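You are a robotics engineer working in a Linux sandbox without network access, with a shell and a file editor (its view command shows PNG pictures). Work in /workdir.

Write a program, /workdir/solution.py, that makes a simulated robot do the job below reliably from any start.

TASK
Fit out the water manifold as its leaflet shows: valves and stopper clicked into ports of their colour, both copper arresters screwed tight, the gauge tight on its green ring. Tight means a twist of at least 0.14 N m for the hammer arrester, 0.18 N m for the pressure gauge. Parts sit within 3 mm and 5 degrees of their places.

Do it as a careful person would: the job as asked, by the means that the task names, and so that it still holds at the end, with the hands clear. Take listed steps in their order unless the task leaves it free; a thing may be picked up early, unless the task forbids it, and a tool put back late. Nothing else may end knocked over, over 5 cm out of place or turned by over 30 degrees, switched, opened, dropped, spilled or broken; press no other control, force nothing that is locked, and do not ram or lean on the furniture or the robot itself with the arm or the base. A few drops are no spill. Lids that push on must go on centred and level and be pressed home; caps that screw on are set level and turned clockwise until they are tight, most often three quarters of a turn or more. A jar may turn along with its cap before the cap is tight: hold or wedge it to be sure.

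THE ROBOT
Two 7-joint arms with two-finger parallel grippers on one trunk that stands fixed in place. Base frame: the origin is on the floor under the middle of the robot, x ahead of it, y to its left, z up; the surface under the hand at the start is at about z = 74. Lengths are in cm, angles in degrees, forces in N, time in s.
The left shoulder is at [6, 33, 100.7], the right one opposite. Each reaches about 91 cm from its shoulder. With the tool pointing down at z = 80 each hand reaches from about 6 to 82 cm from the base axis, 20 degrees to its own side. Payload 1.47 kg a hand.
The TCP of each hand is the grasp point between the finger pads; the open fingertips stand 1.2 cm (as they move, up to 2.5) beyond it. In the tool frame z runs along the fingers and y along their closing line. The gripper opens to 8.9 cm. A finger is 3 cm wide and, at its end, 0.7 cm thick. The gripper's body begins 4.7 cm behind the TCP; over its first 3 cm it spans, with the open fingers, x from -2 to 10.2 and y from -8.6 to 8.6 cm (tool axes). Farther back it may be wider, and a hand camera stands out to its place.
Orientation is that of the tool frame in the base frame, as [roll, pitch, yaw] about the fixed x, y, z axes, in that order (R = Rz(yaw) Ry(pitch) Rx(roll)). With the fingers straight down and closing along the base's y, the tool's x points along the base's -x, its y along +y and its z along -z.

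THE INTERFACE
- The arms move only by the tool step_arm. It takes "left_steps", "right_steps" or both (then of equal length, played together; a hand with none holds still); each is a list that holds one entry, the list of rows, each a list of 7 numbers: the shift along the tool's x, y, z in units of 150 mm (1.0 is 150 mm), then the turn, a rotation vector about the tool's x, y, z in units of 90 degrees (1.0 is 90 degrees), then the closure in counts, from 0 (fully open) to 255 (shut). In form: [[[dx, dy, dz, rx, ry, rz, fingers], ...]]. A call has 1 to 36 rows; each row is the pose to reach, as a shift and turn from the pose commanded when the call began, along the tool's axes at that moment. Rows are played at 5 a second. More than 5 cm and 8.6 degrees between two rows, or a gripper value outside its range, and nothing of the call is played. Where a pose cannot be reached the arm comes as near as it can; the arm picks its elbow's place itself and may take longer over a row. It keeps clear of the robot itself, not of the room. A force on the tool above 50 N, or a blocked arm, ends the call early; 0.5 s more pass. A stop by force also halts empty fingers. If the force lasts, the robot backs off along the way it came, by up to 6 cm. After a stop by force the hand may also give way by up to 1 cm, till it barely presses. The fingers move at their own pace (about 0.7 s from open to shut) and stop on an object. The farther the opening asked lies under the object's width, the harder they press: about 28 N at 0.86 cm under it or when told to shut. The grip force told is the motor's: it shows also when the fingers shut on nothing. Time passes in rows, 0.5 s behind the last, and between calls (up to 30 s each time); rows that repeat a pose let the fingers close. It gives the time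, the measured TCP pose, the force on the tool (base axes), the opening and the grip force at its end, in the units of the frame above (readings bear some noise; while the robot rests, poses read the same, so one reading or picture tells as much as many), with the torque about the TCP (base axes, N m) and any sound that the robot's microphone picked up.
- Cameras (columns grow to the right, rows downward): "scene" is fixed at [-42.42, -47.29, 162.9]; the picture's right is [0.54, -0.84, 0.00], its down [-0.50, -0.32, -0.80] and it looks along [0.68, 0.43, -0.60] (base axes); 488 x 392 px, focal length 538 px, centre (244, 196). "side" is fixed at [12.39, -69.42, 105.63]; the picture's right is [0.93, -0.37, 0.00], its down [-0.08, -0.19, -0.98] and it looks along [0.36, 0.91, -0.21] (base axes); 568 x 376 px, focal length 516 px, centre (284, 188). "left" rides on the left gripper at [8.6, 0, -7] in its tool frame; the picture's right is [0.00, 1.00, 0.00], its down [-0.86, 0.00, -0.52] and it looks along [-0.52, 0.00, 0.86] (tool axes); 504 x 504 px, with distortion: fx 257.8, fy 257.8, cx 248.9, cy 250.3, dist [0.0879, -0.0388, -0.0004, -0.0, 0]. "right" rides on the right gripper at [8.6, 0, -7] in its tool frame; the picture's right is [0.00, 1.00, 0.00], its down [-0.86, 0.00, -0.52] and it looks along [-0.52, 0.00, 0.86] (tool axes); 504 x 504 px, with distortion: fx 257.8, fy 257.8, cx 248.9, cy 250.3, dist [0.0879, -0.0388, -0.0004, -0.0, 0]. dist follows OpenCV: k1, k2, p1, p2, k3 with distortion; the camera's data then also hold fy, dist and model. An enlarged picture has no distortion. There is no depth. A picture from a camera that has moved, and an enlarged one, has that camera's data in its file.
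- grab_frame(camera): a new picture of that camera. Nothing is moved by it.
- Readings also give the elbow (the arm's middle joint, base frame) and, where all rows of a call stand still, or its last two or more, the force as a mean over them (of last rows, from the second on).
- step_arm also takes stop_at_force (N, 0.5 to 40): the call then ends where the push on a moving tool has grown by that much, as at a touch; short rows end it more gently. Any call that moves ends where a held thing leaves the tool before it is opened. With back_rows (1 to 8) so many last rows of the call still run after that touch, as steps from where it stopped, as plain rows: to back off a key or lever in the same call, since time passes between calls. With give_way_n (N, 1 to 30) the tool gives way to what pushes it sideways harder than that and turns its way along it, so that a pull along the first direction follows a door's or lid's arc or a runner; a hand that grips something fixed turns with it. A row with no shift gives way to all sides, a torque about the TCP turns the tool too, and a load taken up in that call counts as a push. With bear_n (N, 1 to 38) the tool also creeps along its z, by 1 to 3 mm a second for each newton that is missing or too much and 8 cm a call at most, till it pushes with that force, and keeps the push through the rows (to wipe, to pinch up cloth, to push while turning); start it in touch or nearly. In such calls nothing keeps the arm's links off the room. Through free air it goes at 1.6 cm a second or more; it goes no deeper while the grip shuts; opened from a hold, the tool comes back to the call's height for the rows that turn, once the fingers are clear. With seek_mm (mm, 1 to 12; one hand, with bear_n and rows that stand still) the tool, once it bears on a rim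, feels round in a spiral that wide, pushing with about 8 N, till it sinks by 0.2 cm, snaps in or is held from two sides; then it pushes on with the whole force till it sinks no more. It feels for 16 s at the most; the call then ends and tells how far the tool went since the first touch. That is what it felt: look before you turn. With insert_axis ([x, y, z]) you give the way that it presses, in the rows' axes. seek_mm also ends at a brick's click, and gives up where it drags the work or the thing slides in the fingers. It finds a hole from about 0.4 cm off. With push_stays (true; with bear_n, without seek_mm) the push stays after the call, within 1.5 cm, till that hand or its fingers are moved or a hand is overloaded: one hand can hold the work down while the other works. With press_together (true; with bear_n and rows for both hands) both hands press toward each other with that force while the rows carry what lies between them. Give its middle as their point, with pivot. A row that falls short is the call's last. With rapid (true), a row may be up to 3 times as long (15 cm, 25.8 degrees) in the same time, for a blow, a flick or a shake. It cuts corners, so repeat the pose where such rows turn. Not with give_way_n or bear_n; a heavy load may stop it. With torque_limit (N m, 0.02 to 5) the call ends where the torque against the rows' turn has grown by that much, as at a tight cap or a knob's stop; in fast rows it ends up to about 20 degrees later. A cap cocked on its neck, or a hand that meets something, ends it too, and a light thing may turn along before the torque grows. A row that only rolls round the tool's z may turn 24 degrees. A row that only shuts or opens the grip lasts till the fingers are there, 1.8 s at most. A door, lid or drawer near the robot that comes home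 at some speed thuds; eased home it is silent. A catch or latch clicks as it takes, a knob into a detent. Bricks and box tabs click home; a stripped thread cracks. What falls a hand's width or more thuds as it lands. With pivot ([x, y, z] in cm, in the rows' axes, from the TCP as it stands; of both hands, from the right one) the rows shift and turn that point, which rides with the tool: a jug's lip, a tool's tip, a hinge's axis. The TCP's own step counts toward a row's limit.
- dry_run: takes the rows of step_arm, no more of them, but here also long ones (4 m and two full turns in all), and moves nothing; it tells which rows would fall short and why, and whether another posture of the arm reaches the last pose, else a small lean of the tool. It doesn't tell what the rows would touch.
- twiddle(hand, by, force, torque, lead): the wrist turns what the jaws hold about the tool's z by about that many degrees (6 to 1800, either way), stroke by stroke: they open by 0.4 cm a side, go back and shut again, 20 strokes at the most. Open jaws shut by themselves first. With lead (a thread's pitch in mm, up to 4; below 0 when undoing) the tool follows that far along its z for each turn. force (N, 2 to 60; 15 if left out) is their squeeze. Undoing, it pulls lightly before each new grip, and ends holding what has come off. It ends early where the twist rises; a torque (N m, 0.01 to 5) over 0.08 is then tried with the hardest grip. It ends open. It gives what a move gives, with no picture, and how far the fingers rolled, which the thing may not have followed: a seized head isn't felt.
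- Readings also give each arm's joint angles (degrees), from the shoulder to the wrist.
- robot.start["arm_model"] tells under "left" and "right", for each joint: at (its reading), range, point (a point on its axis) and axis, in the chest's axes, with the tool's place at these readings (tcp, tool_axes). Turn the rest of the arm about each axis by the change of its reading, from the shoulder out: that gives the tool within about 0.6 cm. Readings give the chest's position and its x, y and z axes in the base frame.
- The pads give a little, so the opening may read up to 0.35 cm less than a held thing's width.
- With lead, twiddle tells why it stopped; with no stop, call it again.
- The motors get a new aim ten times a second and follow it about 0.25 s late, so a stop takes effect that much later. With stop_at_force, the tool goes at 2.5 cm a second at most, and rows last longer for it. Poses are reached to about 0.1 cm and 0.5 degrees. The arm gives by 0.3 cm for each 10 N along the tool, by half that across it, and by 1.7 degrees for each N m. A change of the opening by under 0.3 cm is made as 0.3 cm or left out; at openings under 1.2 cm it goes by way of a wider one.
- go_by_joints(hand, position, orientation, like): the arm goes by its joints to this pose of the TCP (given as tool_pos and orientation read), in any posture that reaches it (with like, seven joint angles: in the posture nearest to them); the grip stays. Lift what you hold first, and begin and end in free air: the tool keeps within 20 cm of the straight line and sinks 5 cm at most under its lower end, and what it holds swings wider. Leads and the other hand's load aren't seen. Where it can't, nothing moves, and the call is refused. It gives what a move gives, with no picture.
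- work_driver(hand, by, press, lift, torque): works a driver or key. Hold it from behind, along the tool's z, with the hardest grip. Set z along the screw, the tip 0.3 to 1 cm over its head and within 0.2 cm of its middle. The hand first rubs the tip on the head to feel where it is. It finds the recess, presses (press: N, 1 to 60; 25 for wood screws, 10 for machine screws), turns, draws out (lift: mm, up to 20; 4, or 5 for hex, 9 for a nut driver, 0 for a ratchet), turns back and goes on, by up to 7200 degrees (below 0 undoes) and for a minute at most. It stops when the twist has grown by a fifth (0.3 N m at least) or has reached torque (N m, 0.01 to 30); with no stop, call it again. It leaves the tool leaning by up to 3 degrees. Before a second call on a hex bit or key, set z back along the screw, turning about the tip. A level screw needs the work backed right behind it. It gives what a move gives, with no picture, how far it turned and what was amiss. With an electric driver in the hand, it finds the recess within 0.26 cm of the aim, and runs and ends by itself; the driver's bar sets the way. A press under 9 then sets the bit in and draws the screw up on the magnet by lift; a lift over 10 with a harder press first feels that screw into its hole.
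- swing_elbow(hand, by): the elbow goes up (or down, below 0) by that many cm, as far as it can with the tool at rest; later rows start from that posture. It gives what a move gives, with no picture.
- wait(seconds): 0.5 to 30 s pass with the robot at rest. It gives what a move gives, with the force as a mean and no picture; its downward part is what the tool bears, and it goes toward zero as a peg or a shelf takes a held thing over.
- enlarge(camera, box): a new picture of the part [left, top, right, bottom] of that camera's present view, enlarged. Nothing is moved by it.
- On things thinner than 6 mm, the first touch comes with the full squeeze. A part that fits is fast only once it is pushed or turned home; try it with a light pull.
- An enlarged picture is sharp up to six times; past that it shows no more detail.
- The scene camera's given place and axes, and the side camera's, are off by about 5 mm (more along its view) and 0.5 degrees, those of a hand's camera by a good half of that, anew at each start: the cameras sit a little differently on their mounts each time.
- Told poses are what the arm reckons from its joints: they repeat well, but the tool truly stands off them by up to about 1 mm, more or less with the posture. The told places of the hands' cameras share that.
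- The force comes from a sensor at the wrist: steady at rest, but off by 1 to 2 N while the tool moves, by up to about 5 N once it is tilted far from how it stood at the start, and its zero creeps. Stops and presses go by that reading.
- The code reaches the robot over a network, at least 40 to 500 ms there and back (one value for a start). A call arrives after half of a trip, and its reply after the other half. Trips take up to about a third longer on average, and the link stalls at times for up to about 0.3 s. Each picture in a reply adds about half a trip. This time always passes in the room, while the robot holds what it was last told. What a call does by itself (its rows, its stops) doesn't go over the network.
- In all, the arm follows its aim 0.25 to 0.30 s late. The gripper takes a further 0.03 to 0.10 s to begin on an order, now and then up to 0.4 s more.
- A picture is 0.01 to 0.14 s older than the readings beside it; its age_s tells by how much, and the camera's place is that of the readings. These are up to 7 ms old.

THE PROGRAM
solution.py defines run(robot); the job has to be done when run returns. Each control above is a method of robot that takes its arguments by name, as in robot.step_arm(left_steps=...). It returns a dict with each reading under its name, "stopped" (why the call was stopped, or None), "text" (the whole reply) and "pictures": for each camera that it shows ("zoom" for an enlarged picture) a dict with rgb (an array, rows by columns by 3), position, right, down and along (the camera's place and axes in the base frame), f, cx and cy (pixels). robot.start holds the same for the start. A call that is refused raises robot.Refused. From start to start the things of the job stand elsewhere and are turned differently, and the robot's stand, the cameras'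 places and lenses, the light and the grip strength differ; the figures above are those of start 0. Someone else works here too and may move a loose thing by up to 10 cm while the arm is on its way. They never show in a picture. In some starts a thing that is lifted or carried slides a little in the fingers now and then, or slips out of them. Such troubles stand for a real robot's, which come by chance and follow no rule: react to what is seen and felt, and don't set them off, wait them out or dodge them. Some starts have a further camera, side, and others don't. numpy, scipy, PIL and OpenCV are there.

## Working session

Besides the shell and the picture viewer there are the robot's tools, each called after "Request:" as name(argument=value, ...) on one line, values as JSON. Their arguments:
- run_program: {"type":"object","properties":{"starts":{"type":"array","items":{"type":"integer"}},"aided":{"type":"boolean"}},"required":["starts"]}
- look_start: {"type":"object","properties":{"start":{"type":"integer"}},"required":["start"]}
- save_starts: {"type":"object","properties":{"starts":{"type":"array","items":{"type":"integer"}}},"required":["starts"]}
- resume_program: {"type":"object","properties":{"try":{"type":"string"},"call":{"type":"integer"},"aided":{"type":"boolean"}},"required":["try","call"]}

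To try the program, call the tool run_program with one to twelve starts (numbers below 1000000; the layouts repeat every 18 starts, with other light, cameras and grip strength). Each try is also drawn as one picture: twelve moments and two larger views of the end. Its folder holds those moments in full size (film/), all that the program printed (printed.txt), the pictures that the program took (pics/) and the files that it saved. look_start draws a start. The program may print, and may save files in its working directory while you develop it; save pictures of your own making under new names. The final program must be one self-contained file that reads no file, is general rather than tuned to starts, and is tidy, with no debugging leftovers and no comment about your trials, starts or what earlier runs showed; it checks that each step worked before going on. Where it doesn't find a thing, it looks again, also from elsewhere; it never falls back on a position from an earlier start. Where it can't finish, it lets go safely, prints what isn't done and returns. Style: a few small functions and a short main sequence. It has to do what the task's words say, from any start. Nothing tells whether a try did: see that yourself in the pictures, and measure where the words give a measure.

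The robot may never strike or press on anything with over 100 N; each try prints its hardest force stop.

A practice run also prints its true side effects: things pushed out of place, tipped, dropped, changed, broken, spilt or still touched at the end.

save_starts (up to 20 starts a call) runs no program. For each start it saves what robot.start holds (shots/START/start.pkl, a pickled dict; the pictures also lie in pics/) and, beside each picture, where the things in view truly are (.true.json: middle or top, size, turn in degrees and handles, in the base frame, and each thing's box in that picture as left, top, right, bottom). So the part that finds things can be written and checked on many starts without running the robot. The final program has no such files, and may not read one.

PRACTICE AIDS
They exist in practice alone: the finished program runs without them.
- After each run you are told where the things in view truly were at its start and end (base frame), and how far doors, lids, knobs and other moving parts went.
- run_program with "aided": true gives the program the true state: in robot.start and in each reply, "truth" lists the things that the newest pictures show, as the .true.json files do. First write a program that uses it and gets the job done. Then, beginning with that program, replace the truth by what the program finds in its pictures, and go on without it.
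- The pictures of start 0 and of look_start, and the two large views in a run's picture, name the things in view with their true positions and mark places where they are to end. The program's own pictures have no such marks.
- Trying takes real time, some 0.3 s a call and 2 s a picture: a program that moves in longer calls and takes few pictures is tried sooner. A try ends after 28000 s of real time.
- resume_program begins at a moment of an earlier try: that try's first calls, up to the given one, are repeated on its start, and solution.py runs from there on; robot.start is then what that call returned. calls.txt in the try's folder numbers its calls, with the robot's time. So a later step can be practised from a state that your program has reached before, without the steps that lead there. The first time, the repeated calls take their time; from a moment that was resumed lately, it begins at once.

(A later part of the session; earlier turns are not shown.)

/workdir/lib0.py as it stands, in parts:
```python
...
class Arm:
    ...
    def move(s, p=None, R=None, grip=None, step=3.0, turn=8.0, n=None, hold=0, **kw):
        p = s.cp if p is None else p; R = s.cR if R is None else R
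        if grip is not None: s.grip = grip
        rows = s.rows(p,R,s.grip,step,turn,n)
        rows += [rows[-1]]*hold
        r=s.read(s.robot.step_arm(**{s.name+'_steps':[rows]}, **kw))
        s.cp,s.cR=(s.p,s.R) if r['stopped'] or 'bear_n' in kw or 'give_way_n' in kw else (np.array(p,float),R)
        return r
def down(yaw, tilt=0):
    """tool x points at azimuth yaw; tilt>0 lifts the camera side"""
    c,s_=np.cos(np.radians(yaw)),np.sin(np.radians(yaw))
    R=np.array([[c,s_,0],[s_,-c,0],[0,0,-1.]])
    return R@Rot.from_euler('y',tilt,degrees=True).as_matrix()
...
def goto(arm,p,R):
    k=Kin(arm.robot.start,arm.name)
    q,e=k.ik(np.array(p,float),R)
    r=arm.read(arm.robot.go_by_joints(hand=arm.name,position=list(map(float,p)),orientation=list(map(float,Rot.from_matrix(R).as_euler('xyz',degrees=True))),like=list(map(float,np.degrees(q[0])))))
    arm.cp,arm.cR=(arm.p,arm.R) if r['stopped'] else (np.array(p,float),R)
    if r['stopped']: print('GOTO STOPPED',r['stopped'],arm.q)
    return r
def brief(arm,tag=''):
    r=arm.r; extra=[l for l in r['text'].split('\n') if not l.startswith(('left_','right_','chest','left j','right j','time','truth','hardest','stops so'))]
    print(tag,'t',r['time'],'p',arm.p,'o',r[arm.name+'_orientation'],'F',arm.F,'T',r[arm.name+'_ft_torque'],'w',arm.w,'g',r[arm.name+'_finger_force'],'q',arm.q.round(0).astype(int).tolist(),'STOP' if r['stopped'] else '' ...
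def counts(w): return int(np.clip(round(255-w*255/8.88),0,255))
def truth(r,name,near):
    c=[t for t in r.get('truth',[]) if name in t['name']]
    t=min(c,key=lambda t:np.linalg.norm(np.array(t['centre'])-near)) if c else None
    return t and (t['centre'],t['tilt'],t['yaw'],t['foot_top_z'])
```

Request:
run_program(starts=[0,15,17], aided=true)

```text
start 0: the program ran to its end; ended at 132 s after 91 calls; force stops 0; side effects: none; picture: runs/014_start0/film.png
truly, at the start (base frame, cm): sealing ring middle [30.8, -13.1, 74.4], turned 144.0 degrees; valve cartridge middle [40.9, 19.7, 75.4], turned -76.0 degrees; valve cartridge middle [44.1, -2.5, 77.1], turned -22.0 degrees; valve cartridge middle [38.8, -16.1, 75.3], turned 87.0 degrees; blanking stopper middle [48.5, 41.6, 75.2], turned 160.0 degrees; valve cartridge middle [36.5, 42.7, 75.3], turned 47.0 degrees; valve cartridge middle [23.8, 24.1, 75.4], turned 159.0 degrees; valve cartridge middle [27.1, 1.6, 75.4], turned -24.0 degrees; valve cartridge middle [40.7, 14.4, 75.3], turned 157.0 degrees; hammer arrester middle [43.1, -9.8, 75.3], turned -137.0 degrees; hammer arrester middle [53.2, 36.2, 75.3], turned -84.0 degrees; pressure gauge middle [35.1, 0.8, 76.2], turned -156.0 degrees; key tin middle [55.0, -34.0, 74.8], turned -87.0 degrees; green mailer left inner wall middle [40.0, -34.1, 74.1], turned to 0.0 degrees (shut 90.0, open 0.0); green mailer left wall top middle [40.0, -37.5, 74.1], turned to 0.0 degrees (shut 90.0, open 0.0); green mailer left back ear middle [48.9, -41.9, 74.1], turned to 0.0 degrees (shut 90.0, open 0.0)
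truly, at the end (base frame, cm): sealing ring middle [30.8, -13.1, 74.4], turned 144.0 degrees; valve cartridge middle [40.9, 19.7, 75.4], turned -76.0 degrees; valve cartridge middle [44.1, -2.5, 77.1], turned -22.0 degrees; valve cartridge middle [38.8, -16.1, 75.3], turned 87.0 degrees; blanking stopper middle [48.5, 41.6, 75.2], turned 160.0 degrees; valve cartridge middle [36.5, 42.7, 75.3], turned 47.0 degrees; valve cartridge middle [23.8, 24.1, 75.4], turned 159.0 degrees; valve cartridge middle [27.1, 1.6, 75.4], turned -24.0 degrees; valve cartridge middle [40.7, 14.4, 75.3], turned 157.0 degrees; hammer arrester middle [43.1, -9.8, 75.3], turned -137.0 degrees; hammer arrester middle [54.3, 35.3, 75.3], turned -87.0 degrees; pressure gauge middle [35.1, 0.8, 76.2], turned -156.0 degrees; valve block middle [33.3, 18.5, 75.0], turned -90.0 degrees; key tin middle [55.0, -34.0, 74.8], turned -87.0 degrees; green mailer left inner wall middle [40.0, -34.1, 74.1], turned to 0.0 degrees (shut 90.0, open 0.0); green mailer left wall top middle [40.0, -37.5, 74.1], turned to 0.0 degrees (shut 90.0, open 0.0)
truly, parts that move: green mailer left inner wall turns from 90 (shut) to 0 (open) degrees: 0 at the start, 0 to 0 on the way, 0 at the end; green mailer left wall top turns from 90 (shut) to 0 (open) degrees: 0 at the start, 0 to 0 on the way, 0 at the end; green mailer left back ear turns from 90 (shut) to 0 (open) degrees: 0 at the start, 0 to 0 on the way, 0 at the end
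tilt0 grip255 off0 w2.49 dz0.0 moves15 moved0.0 | tilt45 grip255 off0 w2.49 dz0.0 moves7 moved1.3 | tilt45 grip189 off1.4 w2.49 dz0.0 moves15 moved0.1 | tilt45 grip255 off1.4 w2.49 dz0.0 moves15 moved0.0

start 15: the program ran to its end; ended at 161 s after 100 calls; force stops 0; side effects: none; picture: runs/014_start15/film.png
truly, at the start (base frame, cm): sealing ring middle [44.2, 43.3, 74.4], turned -176.0 degrees; valve cartridge middle [40.1, 3.4, 75.4], turned -14.0 degrees; valve cartridge middle [48.9, 38.2, 75.3], turned 151.0 degrees; valve cartridge middle [62.0, 33.0, 75.3], turned -130.0 degrees; blanking stopper middle [35.5, 15.5, 75.2], turned -114.0 degrees; valve cartridge middle [54.4, 31.9, 75.3], turned 83.0 degrees; valve cartridge middle [47.2, 4.7, 75.4], turned -9.0 degrees; valve cartridge middle [49.8, 15.6, 75.3], turned 162.0 degrees; valve cartridge middle [35.3, 26.5, 75.4], turned -91.0 degrees; hammer arrester middle [49.0, -19.9, 75.3], turned 167.0 degrees; hammer arrester middle [47.7, -3.9, 75.3], turned -172.0 degrees; pressure gauge middle [38.9, -8.0, 76.2], turned -87.0 degrees; valve block middle [43.3, 18.5, 75.0], turned -90.0 degrees; green mailer left inner wall middle [50.0, -34.1, 74.1], turned to 0.0 degrees (shut 90.0, open 0.0); green mailer left wall top middle [50.0, -37.5, 74.1], turned to 0.0 degrees (shut 90.0, open 0.0); key tin middle [65.0, -34.0, 74.8], turned -87.0 degrees
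truly, at the end (base frame, cm): sealing ring middle [44.2, 43.3, 74.4], turned -176.0 degrees; valve cartridge middle [40.1, 3.4, 75.4], turned -14.0 degrees; valve cartridge middle [48.9, 38.2, 75.3], turned 151.0 degrees; valve cartridge middle [62.0, 33.0, 75.3], turned -130.0 degrees; blanking stopper middle [35.5, 15.5, 75.2], turned -114.0 degrees; valve cartridge middle [54.4, 31.9, 75.3], turned 83.0 degrees; valve cartridge middle [47.2, 4.7, 75.4], turned -9.0 degrees; valve cartridge middle [49.8, 15.6, 75.3], turned 162.0 degrees; valve cartridge middle [35.3, 26.5, 75.4], turned -91.0 degrees; hammer arrester middle [49.0, -19.8, 75.3], turned 167.0 degrees; hammer arrester middle [47.7, -3.9, 75.3], turned -172.0 degrees; pressure gauge middle [38.9, -8.0, 76.2], turned -87.0 degrees; green mailer left inner wall middle [50.0, -34.1, 74.1], turned to 0.0 degrees (shut 90.0, open 0.0); green mailer left wall top middle [50.0, -37.5, 74.1], turned to 0.0 degrees (shut 90.0, open 0.0); green mailer left outer wall middle [50.0, -41.0, 74.1], turned to -0.0 degrees (shut 90.0, open 0.0); key tin middle [65.0, -34.0, 74.8], turned -87.0 degrees
truly, parts that move: green mailer left inner wall turns from 90 (shut) to 0 (open) degrees: 0 at the start, 0 to 0 on the way, 0 at the end; green mailer left wall top turns from 90 (shut) to 0 (open) degrees: 0 at the start, 0 to 0 on the way, 0 at the end; green mailer left outer wall turns from 90 (shut) to 0 (open) degrees: -0 at the start, -0 to -0 on the way, -0 at the end
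tilt0 grip255 off0 w2.49 dz0.0 moves15 moved0.0 | tilt45 grip255 off0 w2.49 dz-0.0 moves15 moved0.0 | tilt45 grip189 off1.4 w2.63 dz0.0 moves15 moved0.1 | tilt45 grip255 off1.4 w2.63 dz0.0 moves15 moved0.0

start 17: the program ran to its end; ended at 166 s after 100 calls; force stops 0; side effects: none; picture: runs/014_start17/film.png
truly, at the start (base frame, cm): sealing ring middle [49.2, -5.0, 74.4], turned -112.0 degrees; valve cartridge middle [41.1, 43.7, 75.4], turned 39.0 degrees; valve cartridge middle [53.6, 15.3, 77.1], turned 115.0 degrees; valve cartridge middle [59.7, -15.3, 75.3], turned 32.0 degrees; blanking stopper middle [35.8, 11.4, 75.2], turned 8.0 degrees; valve cartridge middle [54.9, 31.5, 75.3], turned 5.0 degrees; valve cartridge middle [39.5, 37.1, 75.4], turned 35.0 degrees; valve cartridge middle [46.4, 35.5, 75.4], turned -105.0 degrees; valve cartridge middle [50.1, 9.4, 75.4], turned 120.0 degrees; hammer arrester middle [41.1, 0.4, 75.3], turned 90.0 degrees; hammer arrester middle [48.2, -21.6, 75.3], turned 8.0 degrees; pressure gauge middle [38.7, -5.9, 76.2], turned -157.0 degrees; valve block middle [43.3, 18.5, 75.0], turned -90.0 degrees
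truly, at the end (base frame, cm): sealing ring middle [49.2, -5.0, 74.4], turned -112.0 degrees; valve cartridge middle [41.1, 43.7, 75.4], turned 39.0 degrees; valve cartridge middle [53.6, 15.3, 77.1], turned 115.0 degrees; valve cartridge middle [59.7, -15.3, 75.3], turned 32.0 degrees; blanking stopper middle [35.8, 11.4, 75.2], turned 8.0 degrees; valve cartridge middle [54.9, 31.5, 75.3], turned 5.0 degrees; valve cartridge middle [39.5, 37.1, 75.4], turned 35.0 degrees; valve cartridge middle [46.4, 35.5, 75.4], turned -105.0 degrees; valve cartridge middle [50.1, 9.4, 75.4], turned 120.0 degrees; hammer arrester middle [41.1, 0.4, 75.3], turned 90.0 degrees; hammer arrester middle [48.2, -21.7, 75.3], turned 8.0 degrees; pressure gauge middle [38.7, -5.9, 76.2], turned -157.0 degrees; green mailer left inner wall middle [50.0, -34.1, 74.1], turned to 0.0 degrees (shut 90.0, open 0.0); green mailer left wall top middle [50.0, -37.5, 74.1], turned to 0.0 degrees (shut 90.0, open 0.0); green mailer left outer wall middle [50.0, -41.0, 74.1], turned to -0.0 degrees (shut 90.0, open 0.0); key tin middle [65.0, -34.0, 74.8], turned -87.0 degrees
truly, parts that move: green mailer left inner wall turns from 90 (shut) to 0 (open) degrees: 0 at the start, 0 to 0 on the way, 0 at the end; green mailer left wall top turns from 90 (shut) to 0 (open) degrees: 0 at the start, 0 to 0 on the way, 0 at the end; green mailer left outer wall turns from 90 (shut) to 0 (open) degrees: -0 at the start, -0 to -0 on the way, -0 at the end
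tilt0 grip255 off0 w2.48 dz-0.0 moves15 moved0.0 | tilt45 grip255 off0 w2.48 dz-0.0 moves15 moved0.0 | tilt45 grip189 off1.4 w2.64 dz0.0 moves15 moved0.1 | tilt45 grip255 off1.4 w2.64 dz0.0 moves15 moved0.0
```

```bash
cd /workdir; ls runs | tail -4; for d in runs/014*; do stat -c '%y %n' $d/solution.py $d/printed.txt; done
cat > e1.py <<'EOF'
def run(robot):
    A=Arm(robot,'right'); t0=time.time()
    def see(name,near):
        r=robot.grab_frame(camera='right'); return truth(r,name,near)
    dn=lambda A:list(map(float,A.cR.T@[0,0,-1]))
    L=Arm(robot,'left'); goto(L,[34,34,115],down(90))
    # start 3: arrester at 41.1,-23.1, nut toward +x-y
    t=[t for t in robot.start['truth'] if 'arrester' in t['name'] and t['centre'][1]<-20][0]
    hd=(t['yaw']+180)%180-90; a=np.array([np.cos(np.radians(hd)),np.sin(np.radians(hd)),0]); print('hd',hd)
    g=np.array(t['centre'])-1.4*a
    R=down(hd,45); kt=np.array([-.7,0,1.5]); p=g-R@kt
    A.move(grip=counts(4.2)); goto(A,p+[0,0,12],R); A.move(p+[0,0,2],hold=2); A.move(p,step=1,stop_at_force=6)
    A.move(grip=255); A.move(p+[0,0,14])
    stud=np.array([54.4,1.55,80.2]); R=down(240,-45); p=stud+[0,0,5.3]-R@kt
    goto(A,p+[0,0,8],R); A.move(p+[0.15,0.1,.5],hold=2); print(see('arrester',stud))
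    A.move(n=2,bear_n=8,seek_mm=4,insert_axis=dn(A)); brief(A,'seek'); print(see('arrester',stud))
    A.move(grip=counts(3.6)); A.move(A.p+[0,0,10]); print('released',see('arrester',stud))
    top=stud+[0,0,7.3]; goto(A,top+[0,0,7],down(90)); p=top+[0,0,.3]; A.move(p,step=1,stop_at_force=6)
    for k in range(14):
        A.move(grip=255); T0=np.array(A.r['right_ft_torque'])
        r=A.move(p-[0,0,.12],down(-30),turn=20,torque_limit=.12)
        print(k,r['time'],A.r['right_orientation'][2],A.F,A.r['right_ft_torque'][2],T0[2],r['stopped'] and r['stopped'][:70],r.get('heard'))
        if r['stopped']: break
        A.move(grip=counts(3.5)); p=p-[0,0,.05]; A.move(p,down(90),turn=20)
    print(see('arrester',stud))
    for k in range(14):
        r=A.move(None,A.cR@Rot.from_euler('z',4,degrees=True).as_matrix(),n=2,hold=3)
        print(A.r['right_orientation'][2],A.r['right_ft_torque'][2],r.get('heard'),see('arrester',stud)[2] if k%2 else '',end=' | ')
    print(time.time()-t0)
EOF
cat lib0.py e1.py > solution.py
```

```text
013_start0
014_start0
014_start15
014_start17
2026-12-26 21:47:06.879492128 +0000 runs/014_start0/solution.py
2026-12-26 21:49:43.007373255 +0000 runs/014_start0/printed.txt
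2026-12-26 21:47:06.784321330 +0000 runs/014_start15/solution.py
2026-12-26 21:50:09.855374387 +0000 runs/014_start15/printed.txt
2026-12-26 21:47:07.249917223 +0000 runs/014_start17/solution.py
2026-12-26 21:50:13.051374522 +0000 runs/014_start17/printed.txt
```

Request:
run_program(starts=[3], aided=true)

```text
start 3: the program ran to its end; ended at 120 s after 73 calls; force stops 0; side effects: mf arrester1 is still touched; picture: runs/015_start3/film.png
truly, at the start (base frame, cm): sealing ring middle [40.6, -14.2, 74.4], turned -36.0 degrees; valve cartridge middle [42.1, 37.7, 75.4], turned -159.0 degrees; valve cartridge middle [34.1, 37.0, 75.3], turned 158.0 degrees; valve cartridge middle [42.9, -0.1, 76.2], turned 72.0 degrees; blanking stopper middle [39.2, -11.2, 75.1], turned 61.0 degrees; valve cartridge middle [48.9, 31.6, 75.3], turned -106.0 degrees; valve cartridge middle [25.7, 22.7, 75.4], turned -100.0 degrees; valve cartridge middle [25.6, 0.4, 75.4], turned -105.0 degrees; valve cartridge middle [40.5, 22.8, 75.4], turned -104.0 degrees; hammer arrester middle [41.1, -23.1, 75.3], turned -163.0 degrees; hammer arrester middle [51.2, -11.9, 75.3], turned -95.0 degrees; pressure gauge middle [32.5, -14.0, 76.2], turned 178.0 degrees; valve block middle [33.3, 18.5, 75.0], turned -90.0 degrees; green mailer left inner wall middle [40.0, -34.1, 74.1], turned to 0.0 degrees (shut 90.0, open 0.0); key tin middle [55.0, -34.0, 74.8], turned -87.0 degrees; green mailer left wall top middle [40.0, -37.5, 74.1], turned to 0.0 degrees (shut 90.0, open 0.0)
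truly, at the end (base frame, cm): sealing ring middle [40.6, -14.2, 74.4], turned -36.0 degrees; valve cartridge middle [42.1, 37.7, 75.4], turned -159.0 degrees; valve cartridge middle [34.1, 37.0, 75.3], turned 158.0 degrees; valve cartridge middle [42.9, -0.1, 76.2], turned 72.0 degrees; blanking stopper middle [39.2, -11.2, 75.1], turned 61.0 degrees; valve cartridge middle [48.9, 31.6, 75.3], turned -106.0 degrees; valve cartridge middle [25.7, 22.7, 75.4], turned -100.0 degrees; valve cartridge middle [25.6, 0.4, 75.4], turned -105.0 degrees; valve cartridge middle [40.5, 22.8, 75.4], turned -104.0 degrees; hammer arrester middle [54.4, 1.6, 82.5], turned 149.0 degrees; hammer arrester middle [51.2, -11.9, 75.3], turned -95.0 degrees; pressure gauge middle [32.5, -14.0, 76.2], turned 178.0 degrees; leaflet middle [78.3, 10.7, 87.3], turned -95.0 degrees; valve block middle [33.3, 18.5, 75.0], turned -90.0 degrees; key tin middle [55.0, -34.0, 74.8], turned -87.0 degrees; green mailer left inner wall middle [40.0, -34.1, 74.1], turned to 0.0 degrees (shut 90.0, open 0.0)
truly, parts that move: green mailer left inner wall turns from 90 (shut) to 0 (open) degrees: 0 at the start, 0 to 0 on the way, 0 at the end; green mailer left wall top turns from 90 (shut) to 0 (open) degrees: 0 at the start, 0 to 0 on the way, 0 at the end; green mailer left outer wall turns from 90 (shut) to 0 (open) degrees: -0 at the start, -0 to -0 on the way, -0 at the end
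hd -73.0
([54.5, 1.8, 84.6], 1, 149.0, [80.7, 88.5])
seek t 28.9 p [53.61  0.16 84.97] o [179.9, 46.2, -119.9] F [-0.2  0.3  0.2] T [0.02, -0.02, 0.02] w 2.48 g 27.7 q [30, 18, 5, 123, 102, 18, 57] STOP ['the right tool went since the first touch: [-0.21, -0.21, -0.98]', 'stopped in row 2 (right hand): it sank and bears again, or is held from two sides; the commanded pose is now the measured one']
([54.4, 1.6, 83.0], 0, 149.0, [79.1, 86.9])
released ([54.4, 1.6, 83.0], 0, 149.0, [79.1, 86.9])
0 42.1 -29.9 [-0.4  2.6 -0.1] 0.0 -0.01 None None
1 48.6 -30.3 [-1.4  2.5  1.8] 0.04 0.03 None None
2 55.1 -30.0 [-0.9  2.6  1.8] 0.03 0.01 None None
3 61.9 -30.1 [-1.1  2.3  2.1] 0.04 -0.01 None None
4 68.2 -30.0 [-1.1  2.4  1.8] 0.02 0.03 None None
5 75.0 -29.9 [-1.   2.1  1.8] -0.01 0.02 None None
6 81.5 -30.2 [-1.   2.2  2.3] -0.01 -0.01 None None
7 87.8 -30.3 [-0.8  2.2  1.8] -0.02 0.05 None None
8 94.2 -17.7 [-0.5  2.   1. ] -0.2 0.02 stopped in row 7 (right hand): the torque grew by the amount asked; th None
([54.4, 1.6, 82.5], 0, 161.0, [78.6, 86.4])
-20.6 0.21 None  | -24.7 0.21 None 154.0 | -28.6 0.21 None  | -32.5 0.28 None 149.0 | -36.8 0.17 None  | -40.7 0.26 None 149.0 | -44.4 0.37 None  | -48.6 0.31 None 149.0 | -52.8 0.29 None  | -56.5 0.26 None 149.0 | -60.8 0.22 None  | -64.6 0.31 None 149.0 | -68.6 0.38 None  | -72.7 0.34 None 149.0 | 170.24379515647888
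```

```bash
cd /workdir; ls; cat lib0.py; cat dev.py; cat e1.py
```

```text
dev.py
e1.py
lib0.py
lst.py
mont.py
pics
runs
shots
solution.py
start0
tmp
import numpy as np, pickle, time, cv2
from scipy.spatial.transform import Rotation as Rot
class Arm:
    def __init__(s, robot, name):
        s.robot, s.name = robot, name
        s.grip = 0
        s.read(robot.start); s.cp,s.cR=s.p,s.R
    def read(s, r):
        s.r = r
        s.p = np.array(r[s.name+'_tool_pos'])
        s.R = Rot.from_euler('xyz', r[s.name+'_orientation'], degrees=True).as_matrix()
        s.q = np.array(r[s.name+'_joint angles'])
        s.w = r[s.name+'_width']; s.F = np.array(r[s.name+'_force'])
        return r
    def rows(s, p, R, grip, step=3.0, turn=8.0, n=None):
        d = s.cR.T @ (np.array(p)-s.cp); w = Rot.from_matrix(s.cR.T@R).as_rotvec(degrees=True)
        n = n or int(max(1, np.ceil(np.linalg.norm(d)/step), np.ceil(np.linalg.norm(w)/turn)))
        return [[*map(float,d*k/n/15), *map(float,w*k/n/90), grip] for k in range(1,n+1)]
    def move(s, p=None, R=None, grip=None, step=3.0, turn=8.0, n=None, hold=0, **kw):
        p = s.cp if p is None else p; R = s.cR if R is None else R
        if grip is not None: s.grip = grip
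        rows = s.rows(p,R,s.grip,step,turn,n)
        rows += [rows[-1]]*hold
        r=s.read(s.robot.step_arm(**{s.name+'_steps':[rows]}, **kw))
        s.cp,s.cR=(s.p,s.R) if r['stopped'] or 'bear_n' in kw or 'give_way_n' in kw else (np.array(p,float),R)
        return r
def down(yaw, tilt=0):
    """tool x points at azimuth yaw; tilt>0 lifts the camera side"""
    c,s_=np.cos(np.radians(yaw)),np.sin(np.radians(yaw))
    R=np.array([[c,s_,0],[s_,-c,0],[0,0,-1.]])
    return R@Rot.from_euler('y',tilt,degrees=True).as_matrix()
def proj(pic, P):
    d=np.atleast_2d(P)-pic['position']; z=d@pic['along']
    x,y=d@pic['right']/z, d@pic['down']/z
    if 'dist' in pic:
        k1,k2,p1,p2,k3=pic['dist']; r2=x*x+y*y; g=1+k1*r2+k2*r2*r2+k3*r2**3
        x,y=x*g+2*p1*x*y+p2*(r2+2*x*x), y*g+p1*(r2+2*y*y)+2*p2*x*y
    return np.stack([pic['cx']+pic['f']*x, pic['cy']+pic.get('fy',pic['f'])*y],-1)
def campic(arm):
    pic=dict(f=257.8,cx=248.9,cy=250.3,dist=[0.0879,-0.0388,-0.0004,0,0],rgb=np.zeros((504,504,3)))
    pic.update(position=arm.p+arm.R@[8.6,0,-7], right=arm.R@[0,1,0], down=arm.R@[-.856,0,-.517], along=arm.R@[-.517,0,.856])
    return pic
def zoom(robot, cam, pic, P, rad):
    u,v=proj(pic,np.array(P,float))[0]; d=np.linalg.norm(np.array(P)-pic['position']); h=max(rad*pic['f']/d,20)
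    H,W=pic['rgb'].shape[:2]
    box=[int(max(u-h,0)),int(max(v-h,0)),int(min(u+h,W)),int(min(v+h,H))]
    return robot.enlarge(camera=cam, box=box)['pictures']['zoom']
def lookat(arm, P, yaw, tilt, dist):
    R=down(yaw,tilt); c=np.array(P)-dist*(R@[-.517,0,.856])
    return c-R@[8.6,0,-7], R
class Kin:
    def __init__(s, start, name):
        m=start['arm_model'][name]; C=np.array(start['chest axes']).T; o=np.array(start['chest position'])
        s.at=np.radians(m['at']); s.lim=np.radians(m['range'])
        s.point=np.array(m['point'])@C.T+o; s.axis=np.array(m['axis'])@C.T
        s.axis/=np.linalg.norm(s.axis,axis=1)[:,None]
        s.tcp=C@m['tcp']+o; s.tool=C@np.array(m['tool_axes']).T
    def fk(s,q):
        n=len(q); R=np.tile(np.eye(3),(n,1,1)); t=np.zeros((n,3)); P=[];A=[]
        for i in range(7):
            P.append(R@s.point[i]+t); A.append(R@s.axis[i])
            R=R@Rot.from_rotvec(np.outer(q[:,i]-s.at[i],s.axis[i])).as_matrix()
            t=P[-1]-R@s.point[i]
        return R@s.tcp+t, R@s.tool, np.stack(P,1), np.stack(A,1)
    def ik(s,p,R,seed=None,iters=60):
        p=np.atleast_2d(p); R=R.reshape(-1,3,3); n=len(p)
        w=p-R[:,:,2]*24.7-s.point[0]
        q=np.tile(np.radians([0,10,0,100,0,60,0.]),(n,1)); q[:,0]=np.arctan2(w[:,1],w[:,0])*s.axis[0,2]
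        if seed is not None: q=np.atleast_2d(seed).copy()
        for it in range(iters):
            P,Rq,pts,ax=s.fk(q)
            e=np.hstack([(p-P)/30,Rot.from_matrix(R@Rq.transpose(0,2,1)).as_rotvec()])
            J=np.concatenate([np.cross(ax,P[:,None]-pts)/30,ax],2).transpose(0,2,1)
            pull=-q*[0,0,.3,0,.1,0,0]*(it<iters-10)
            pull+=np.clip(q,s.lim[:,0]+.3,s.lim[:,1]-.3)-q if it<iters-10 else 0
            e2=e-(J@pull[...,None])[...,0]
            dq=pull+(J.transpose(0,2,1)@np.linalg.solve(J@J.transpose(0,2,1)+1e-3*np.eye(6),e2[...,None]))[...,0]
            q=q+dq/np.maximum(1,np.abs(dq).max(1,keepdims=True)/.4)
            q[:,6]=(q[:,6]+np.pi)%(2*np.pi)-np.pi
            q=np.clip(q,s.lim[:,0]+.03,s.lim[:,1]-.03) if it>=iters-10 else q
        return q,np.linalg.norm(e,axis=1)
def goto(arm,p,R):
    k=Kin(arm.robot.start,arm.name)
    q,e=k.ik(np.array(p,float),R)
    r=arm.read(arm.robot.go_by_joints(hand=arm.name,position=list(map(float,p)),orientation=list(map(float,Rot.from_matrix(R).as_euler('xyz',degrees=True))),like=list(map(float,np.degrees(q[0])))))
    arm.cp,arm.cR=(arm.p,arm.R) if r['stopped'] else (np.array(p,float),R)
    if r['stopped']: print('GOTO STOPPED',r['stopped'],arm.q)
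    return r
def brief(arm,tag=''):
    r=arm.r; extra=[l for l in r['text'].split('\n') if not l.startswith(('left_','right_','chest','left j','right j','time','truth','hardest','stops so'))]
    print(tag,'t',r['time'],'p',arm.p,'o',r[arm.name+'_orientation'],'F',arm.F,'T',r[arm.name+'_ft_torque'],'w',arm.w,'g',r[arm.name+'_finger_force'],'q',arm.q.round(0).astype(int).tolist(),'STOP' if r['stopped'] else '',extra)
def counts(w): return int(np.clip(round(255-w*255/8.88),0,255))
def truth(r,name,near):
    c=[t for t in r.get('truth',[]) if name in t['name']]
    t=min(c,key=lambda t:np.linalg.norm(np.array(t['centre'])-near)) if c else None
    return t and (t['centre'],t['tilt'],t['yaw'],t['foot_top_z'])
import json, cv2, numpy as np
def load(path):
    p=json.load(open(path.replace('.png','.json')))
    for k in ('position','right','down','along'): p[k]=np.array(p[k])
    p['rgb']=cv2.imread(path)[:,:,::-1].copy()
    return p
def ray(p,u,v):
    d=p['along']+p['right']*(u-p['cx'])/p['f']+p['down']*(v-p['cy'])/p['f']; return d/np.linalg.norm(d)
def onz(p,u,v,z):
    d=ray(p,u,v); return p['position']+d*(z-p['position'][2])/d[2]
def onx(p,u,v,x,ax=0):
    d=ray(p,u,v); return p['position']+d*(x-p['position'][ax])/d[ax]
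def tri(obs):
    A=np.zeros((3,3));b=np.zeros(3)
    for p,u,v in obs:
        d=ray(p,u,v); M=np.eye(3)-np.outer(d,d); A+=M;b+=M@p['position']
    return np.linalg.solve(A,b)
np.set_printoptions(precision=2,suppress=True,linewidth=160)
OFF={0:(0,0),1:(5,0),2:(5,0),3:(0,0),4:(-5,5),5:(10,0),6:(15,5),7:(0,0),8:(0,0),9:(0,0),10:(0,10),11:(10,5),12:(-5,0),13:(-5,5),14:(-5,5),15:(10,0),16:(20,0),17:(10,0)}
def run(robot):
    A=Arm(robot,'right'); t0=time.time()
    def see(name,near):
        r=robot.grab_frame(camera='right'); return truth(r,name,near)
    dn=lambda A:list(map(float,A.cR.T@[0,0,-1]))
    L=Arm(robot,'left'); goto(L,[34,34,115],down(90))
    # start 3: arrester at 41.1,-23.1, nut toward +x-y
    t=[t for t in robot.start['truth'] if 'arrester' in t['name'] and t['centre'][1]<-20][0]
    hd=(t['yaw']+180)%180-90; a=np.array([np.cos(np.radians(hd)),np.sin(np.radians(hd)),0]); print('hd',hd)
    g=np.array(t['centre'])-1.4*a
    R=down(hd,45); kt=np.array([-.7,0,1.5]); p=g-R@kt
    A.move(grip=counts(4.2)); goto(A,p+[0,0,12],R); A.move(p+[0,0,2],hold=2); A.move(p,step=1,stop_at_force=6)
    A.move(grip=255); A.move(p+[0,0,14])
    stud=np.array([54.4,1.55,80.2]); R=down(240,-45); p=stud+[0,0,5.3]-R@kt
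    goto(A,p+[0,0,8],R); A.move(p+[0.15,0.1,.5],hold=2); print(see('arrester',stud))
    A.move(n=2,bear_n=8,seek_mm=4,insert_axis=dn(A)); brief(A,'seek'); print(see('arrester',stud))
    A.move(grip=counts(3.6)); A.move(A.p+[0,0,10]); print('released',see('arrester',stud))
    top=stud+[0,0,7.3]; goto(A,top+[0,0,7],down(90)); p=top+[0,0,.3]; A.move(p,step=1,stop_at_force=6)
    for k in range(14):
        A.move(grip=255); T0=np.array(A.r['right_ft_torque'])
        r=A.move(p-[0,0,.12],down(-30),turn=20,torque_limit=.12)
        print(k,r['time'],A.r['right_orientation'][2],A.F,A.r['right_ft_torque'][2],T0[2],r['stopped'] and r['stopped'][:70],r.get('heard'))
        if r['stopped']: break
        A.move(grip=counts(3.5)); p=p-[0,0,.05]; A.move(p,down(90),turn=20)
    print(see('arrester',stud))
    for k in range(14):
        r=A.move(None,A.cR@Rot.from_euler('z',4,degrees=True).as_matrix(),n=2,hold=3)
        print(A.r['right_orientation'][2],A.r['right_ft_torque'][2],r.get('heard'),see('arrester',stud)[2] if k%2 else '',end=' | ')
    print(time.time()-t0)
```

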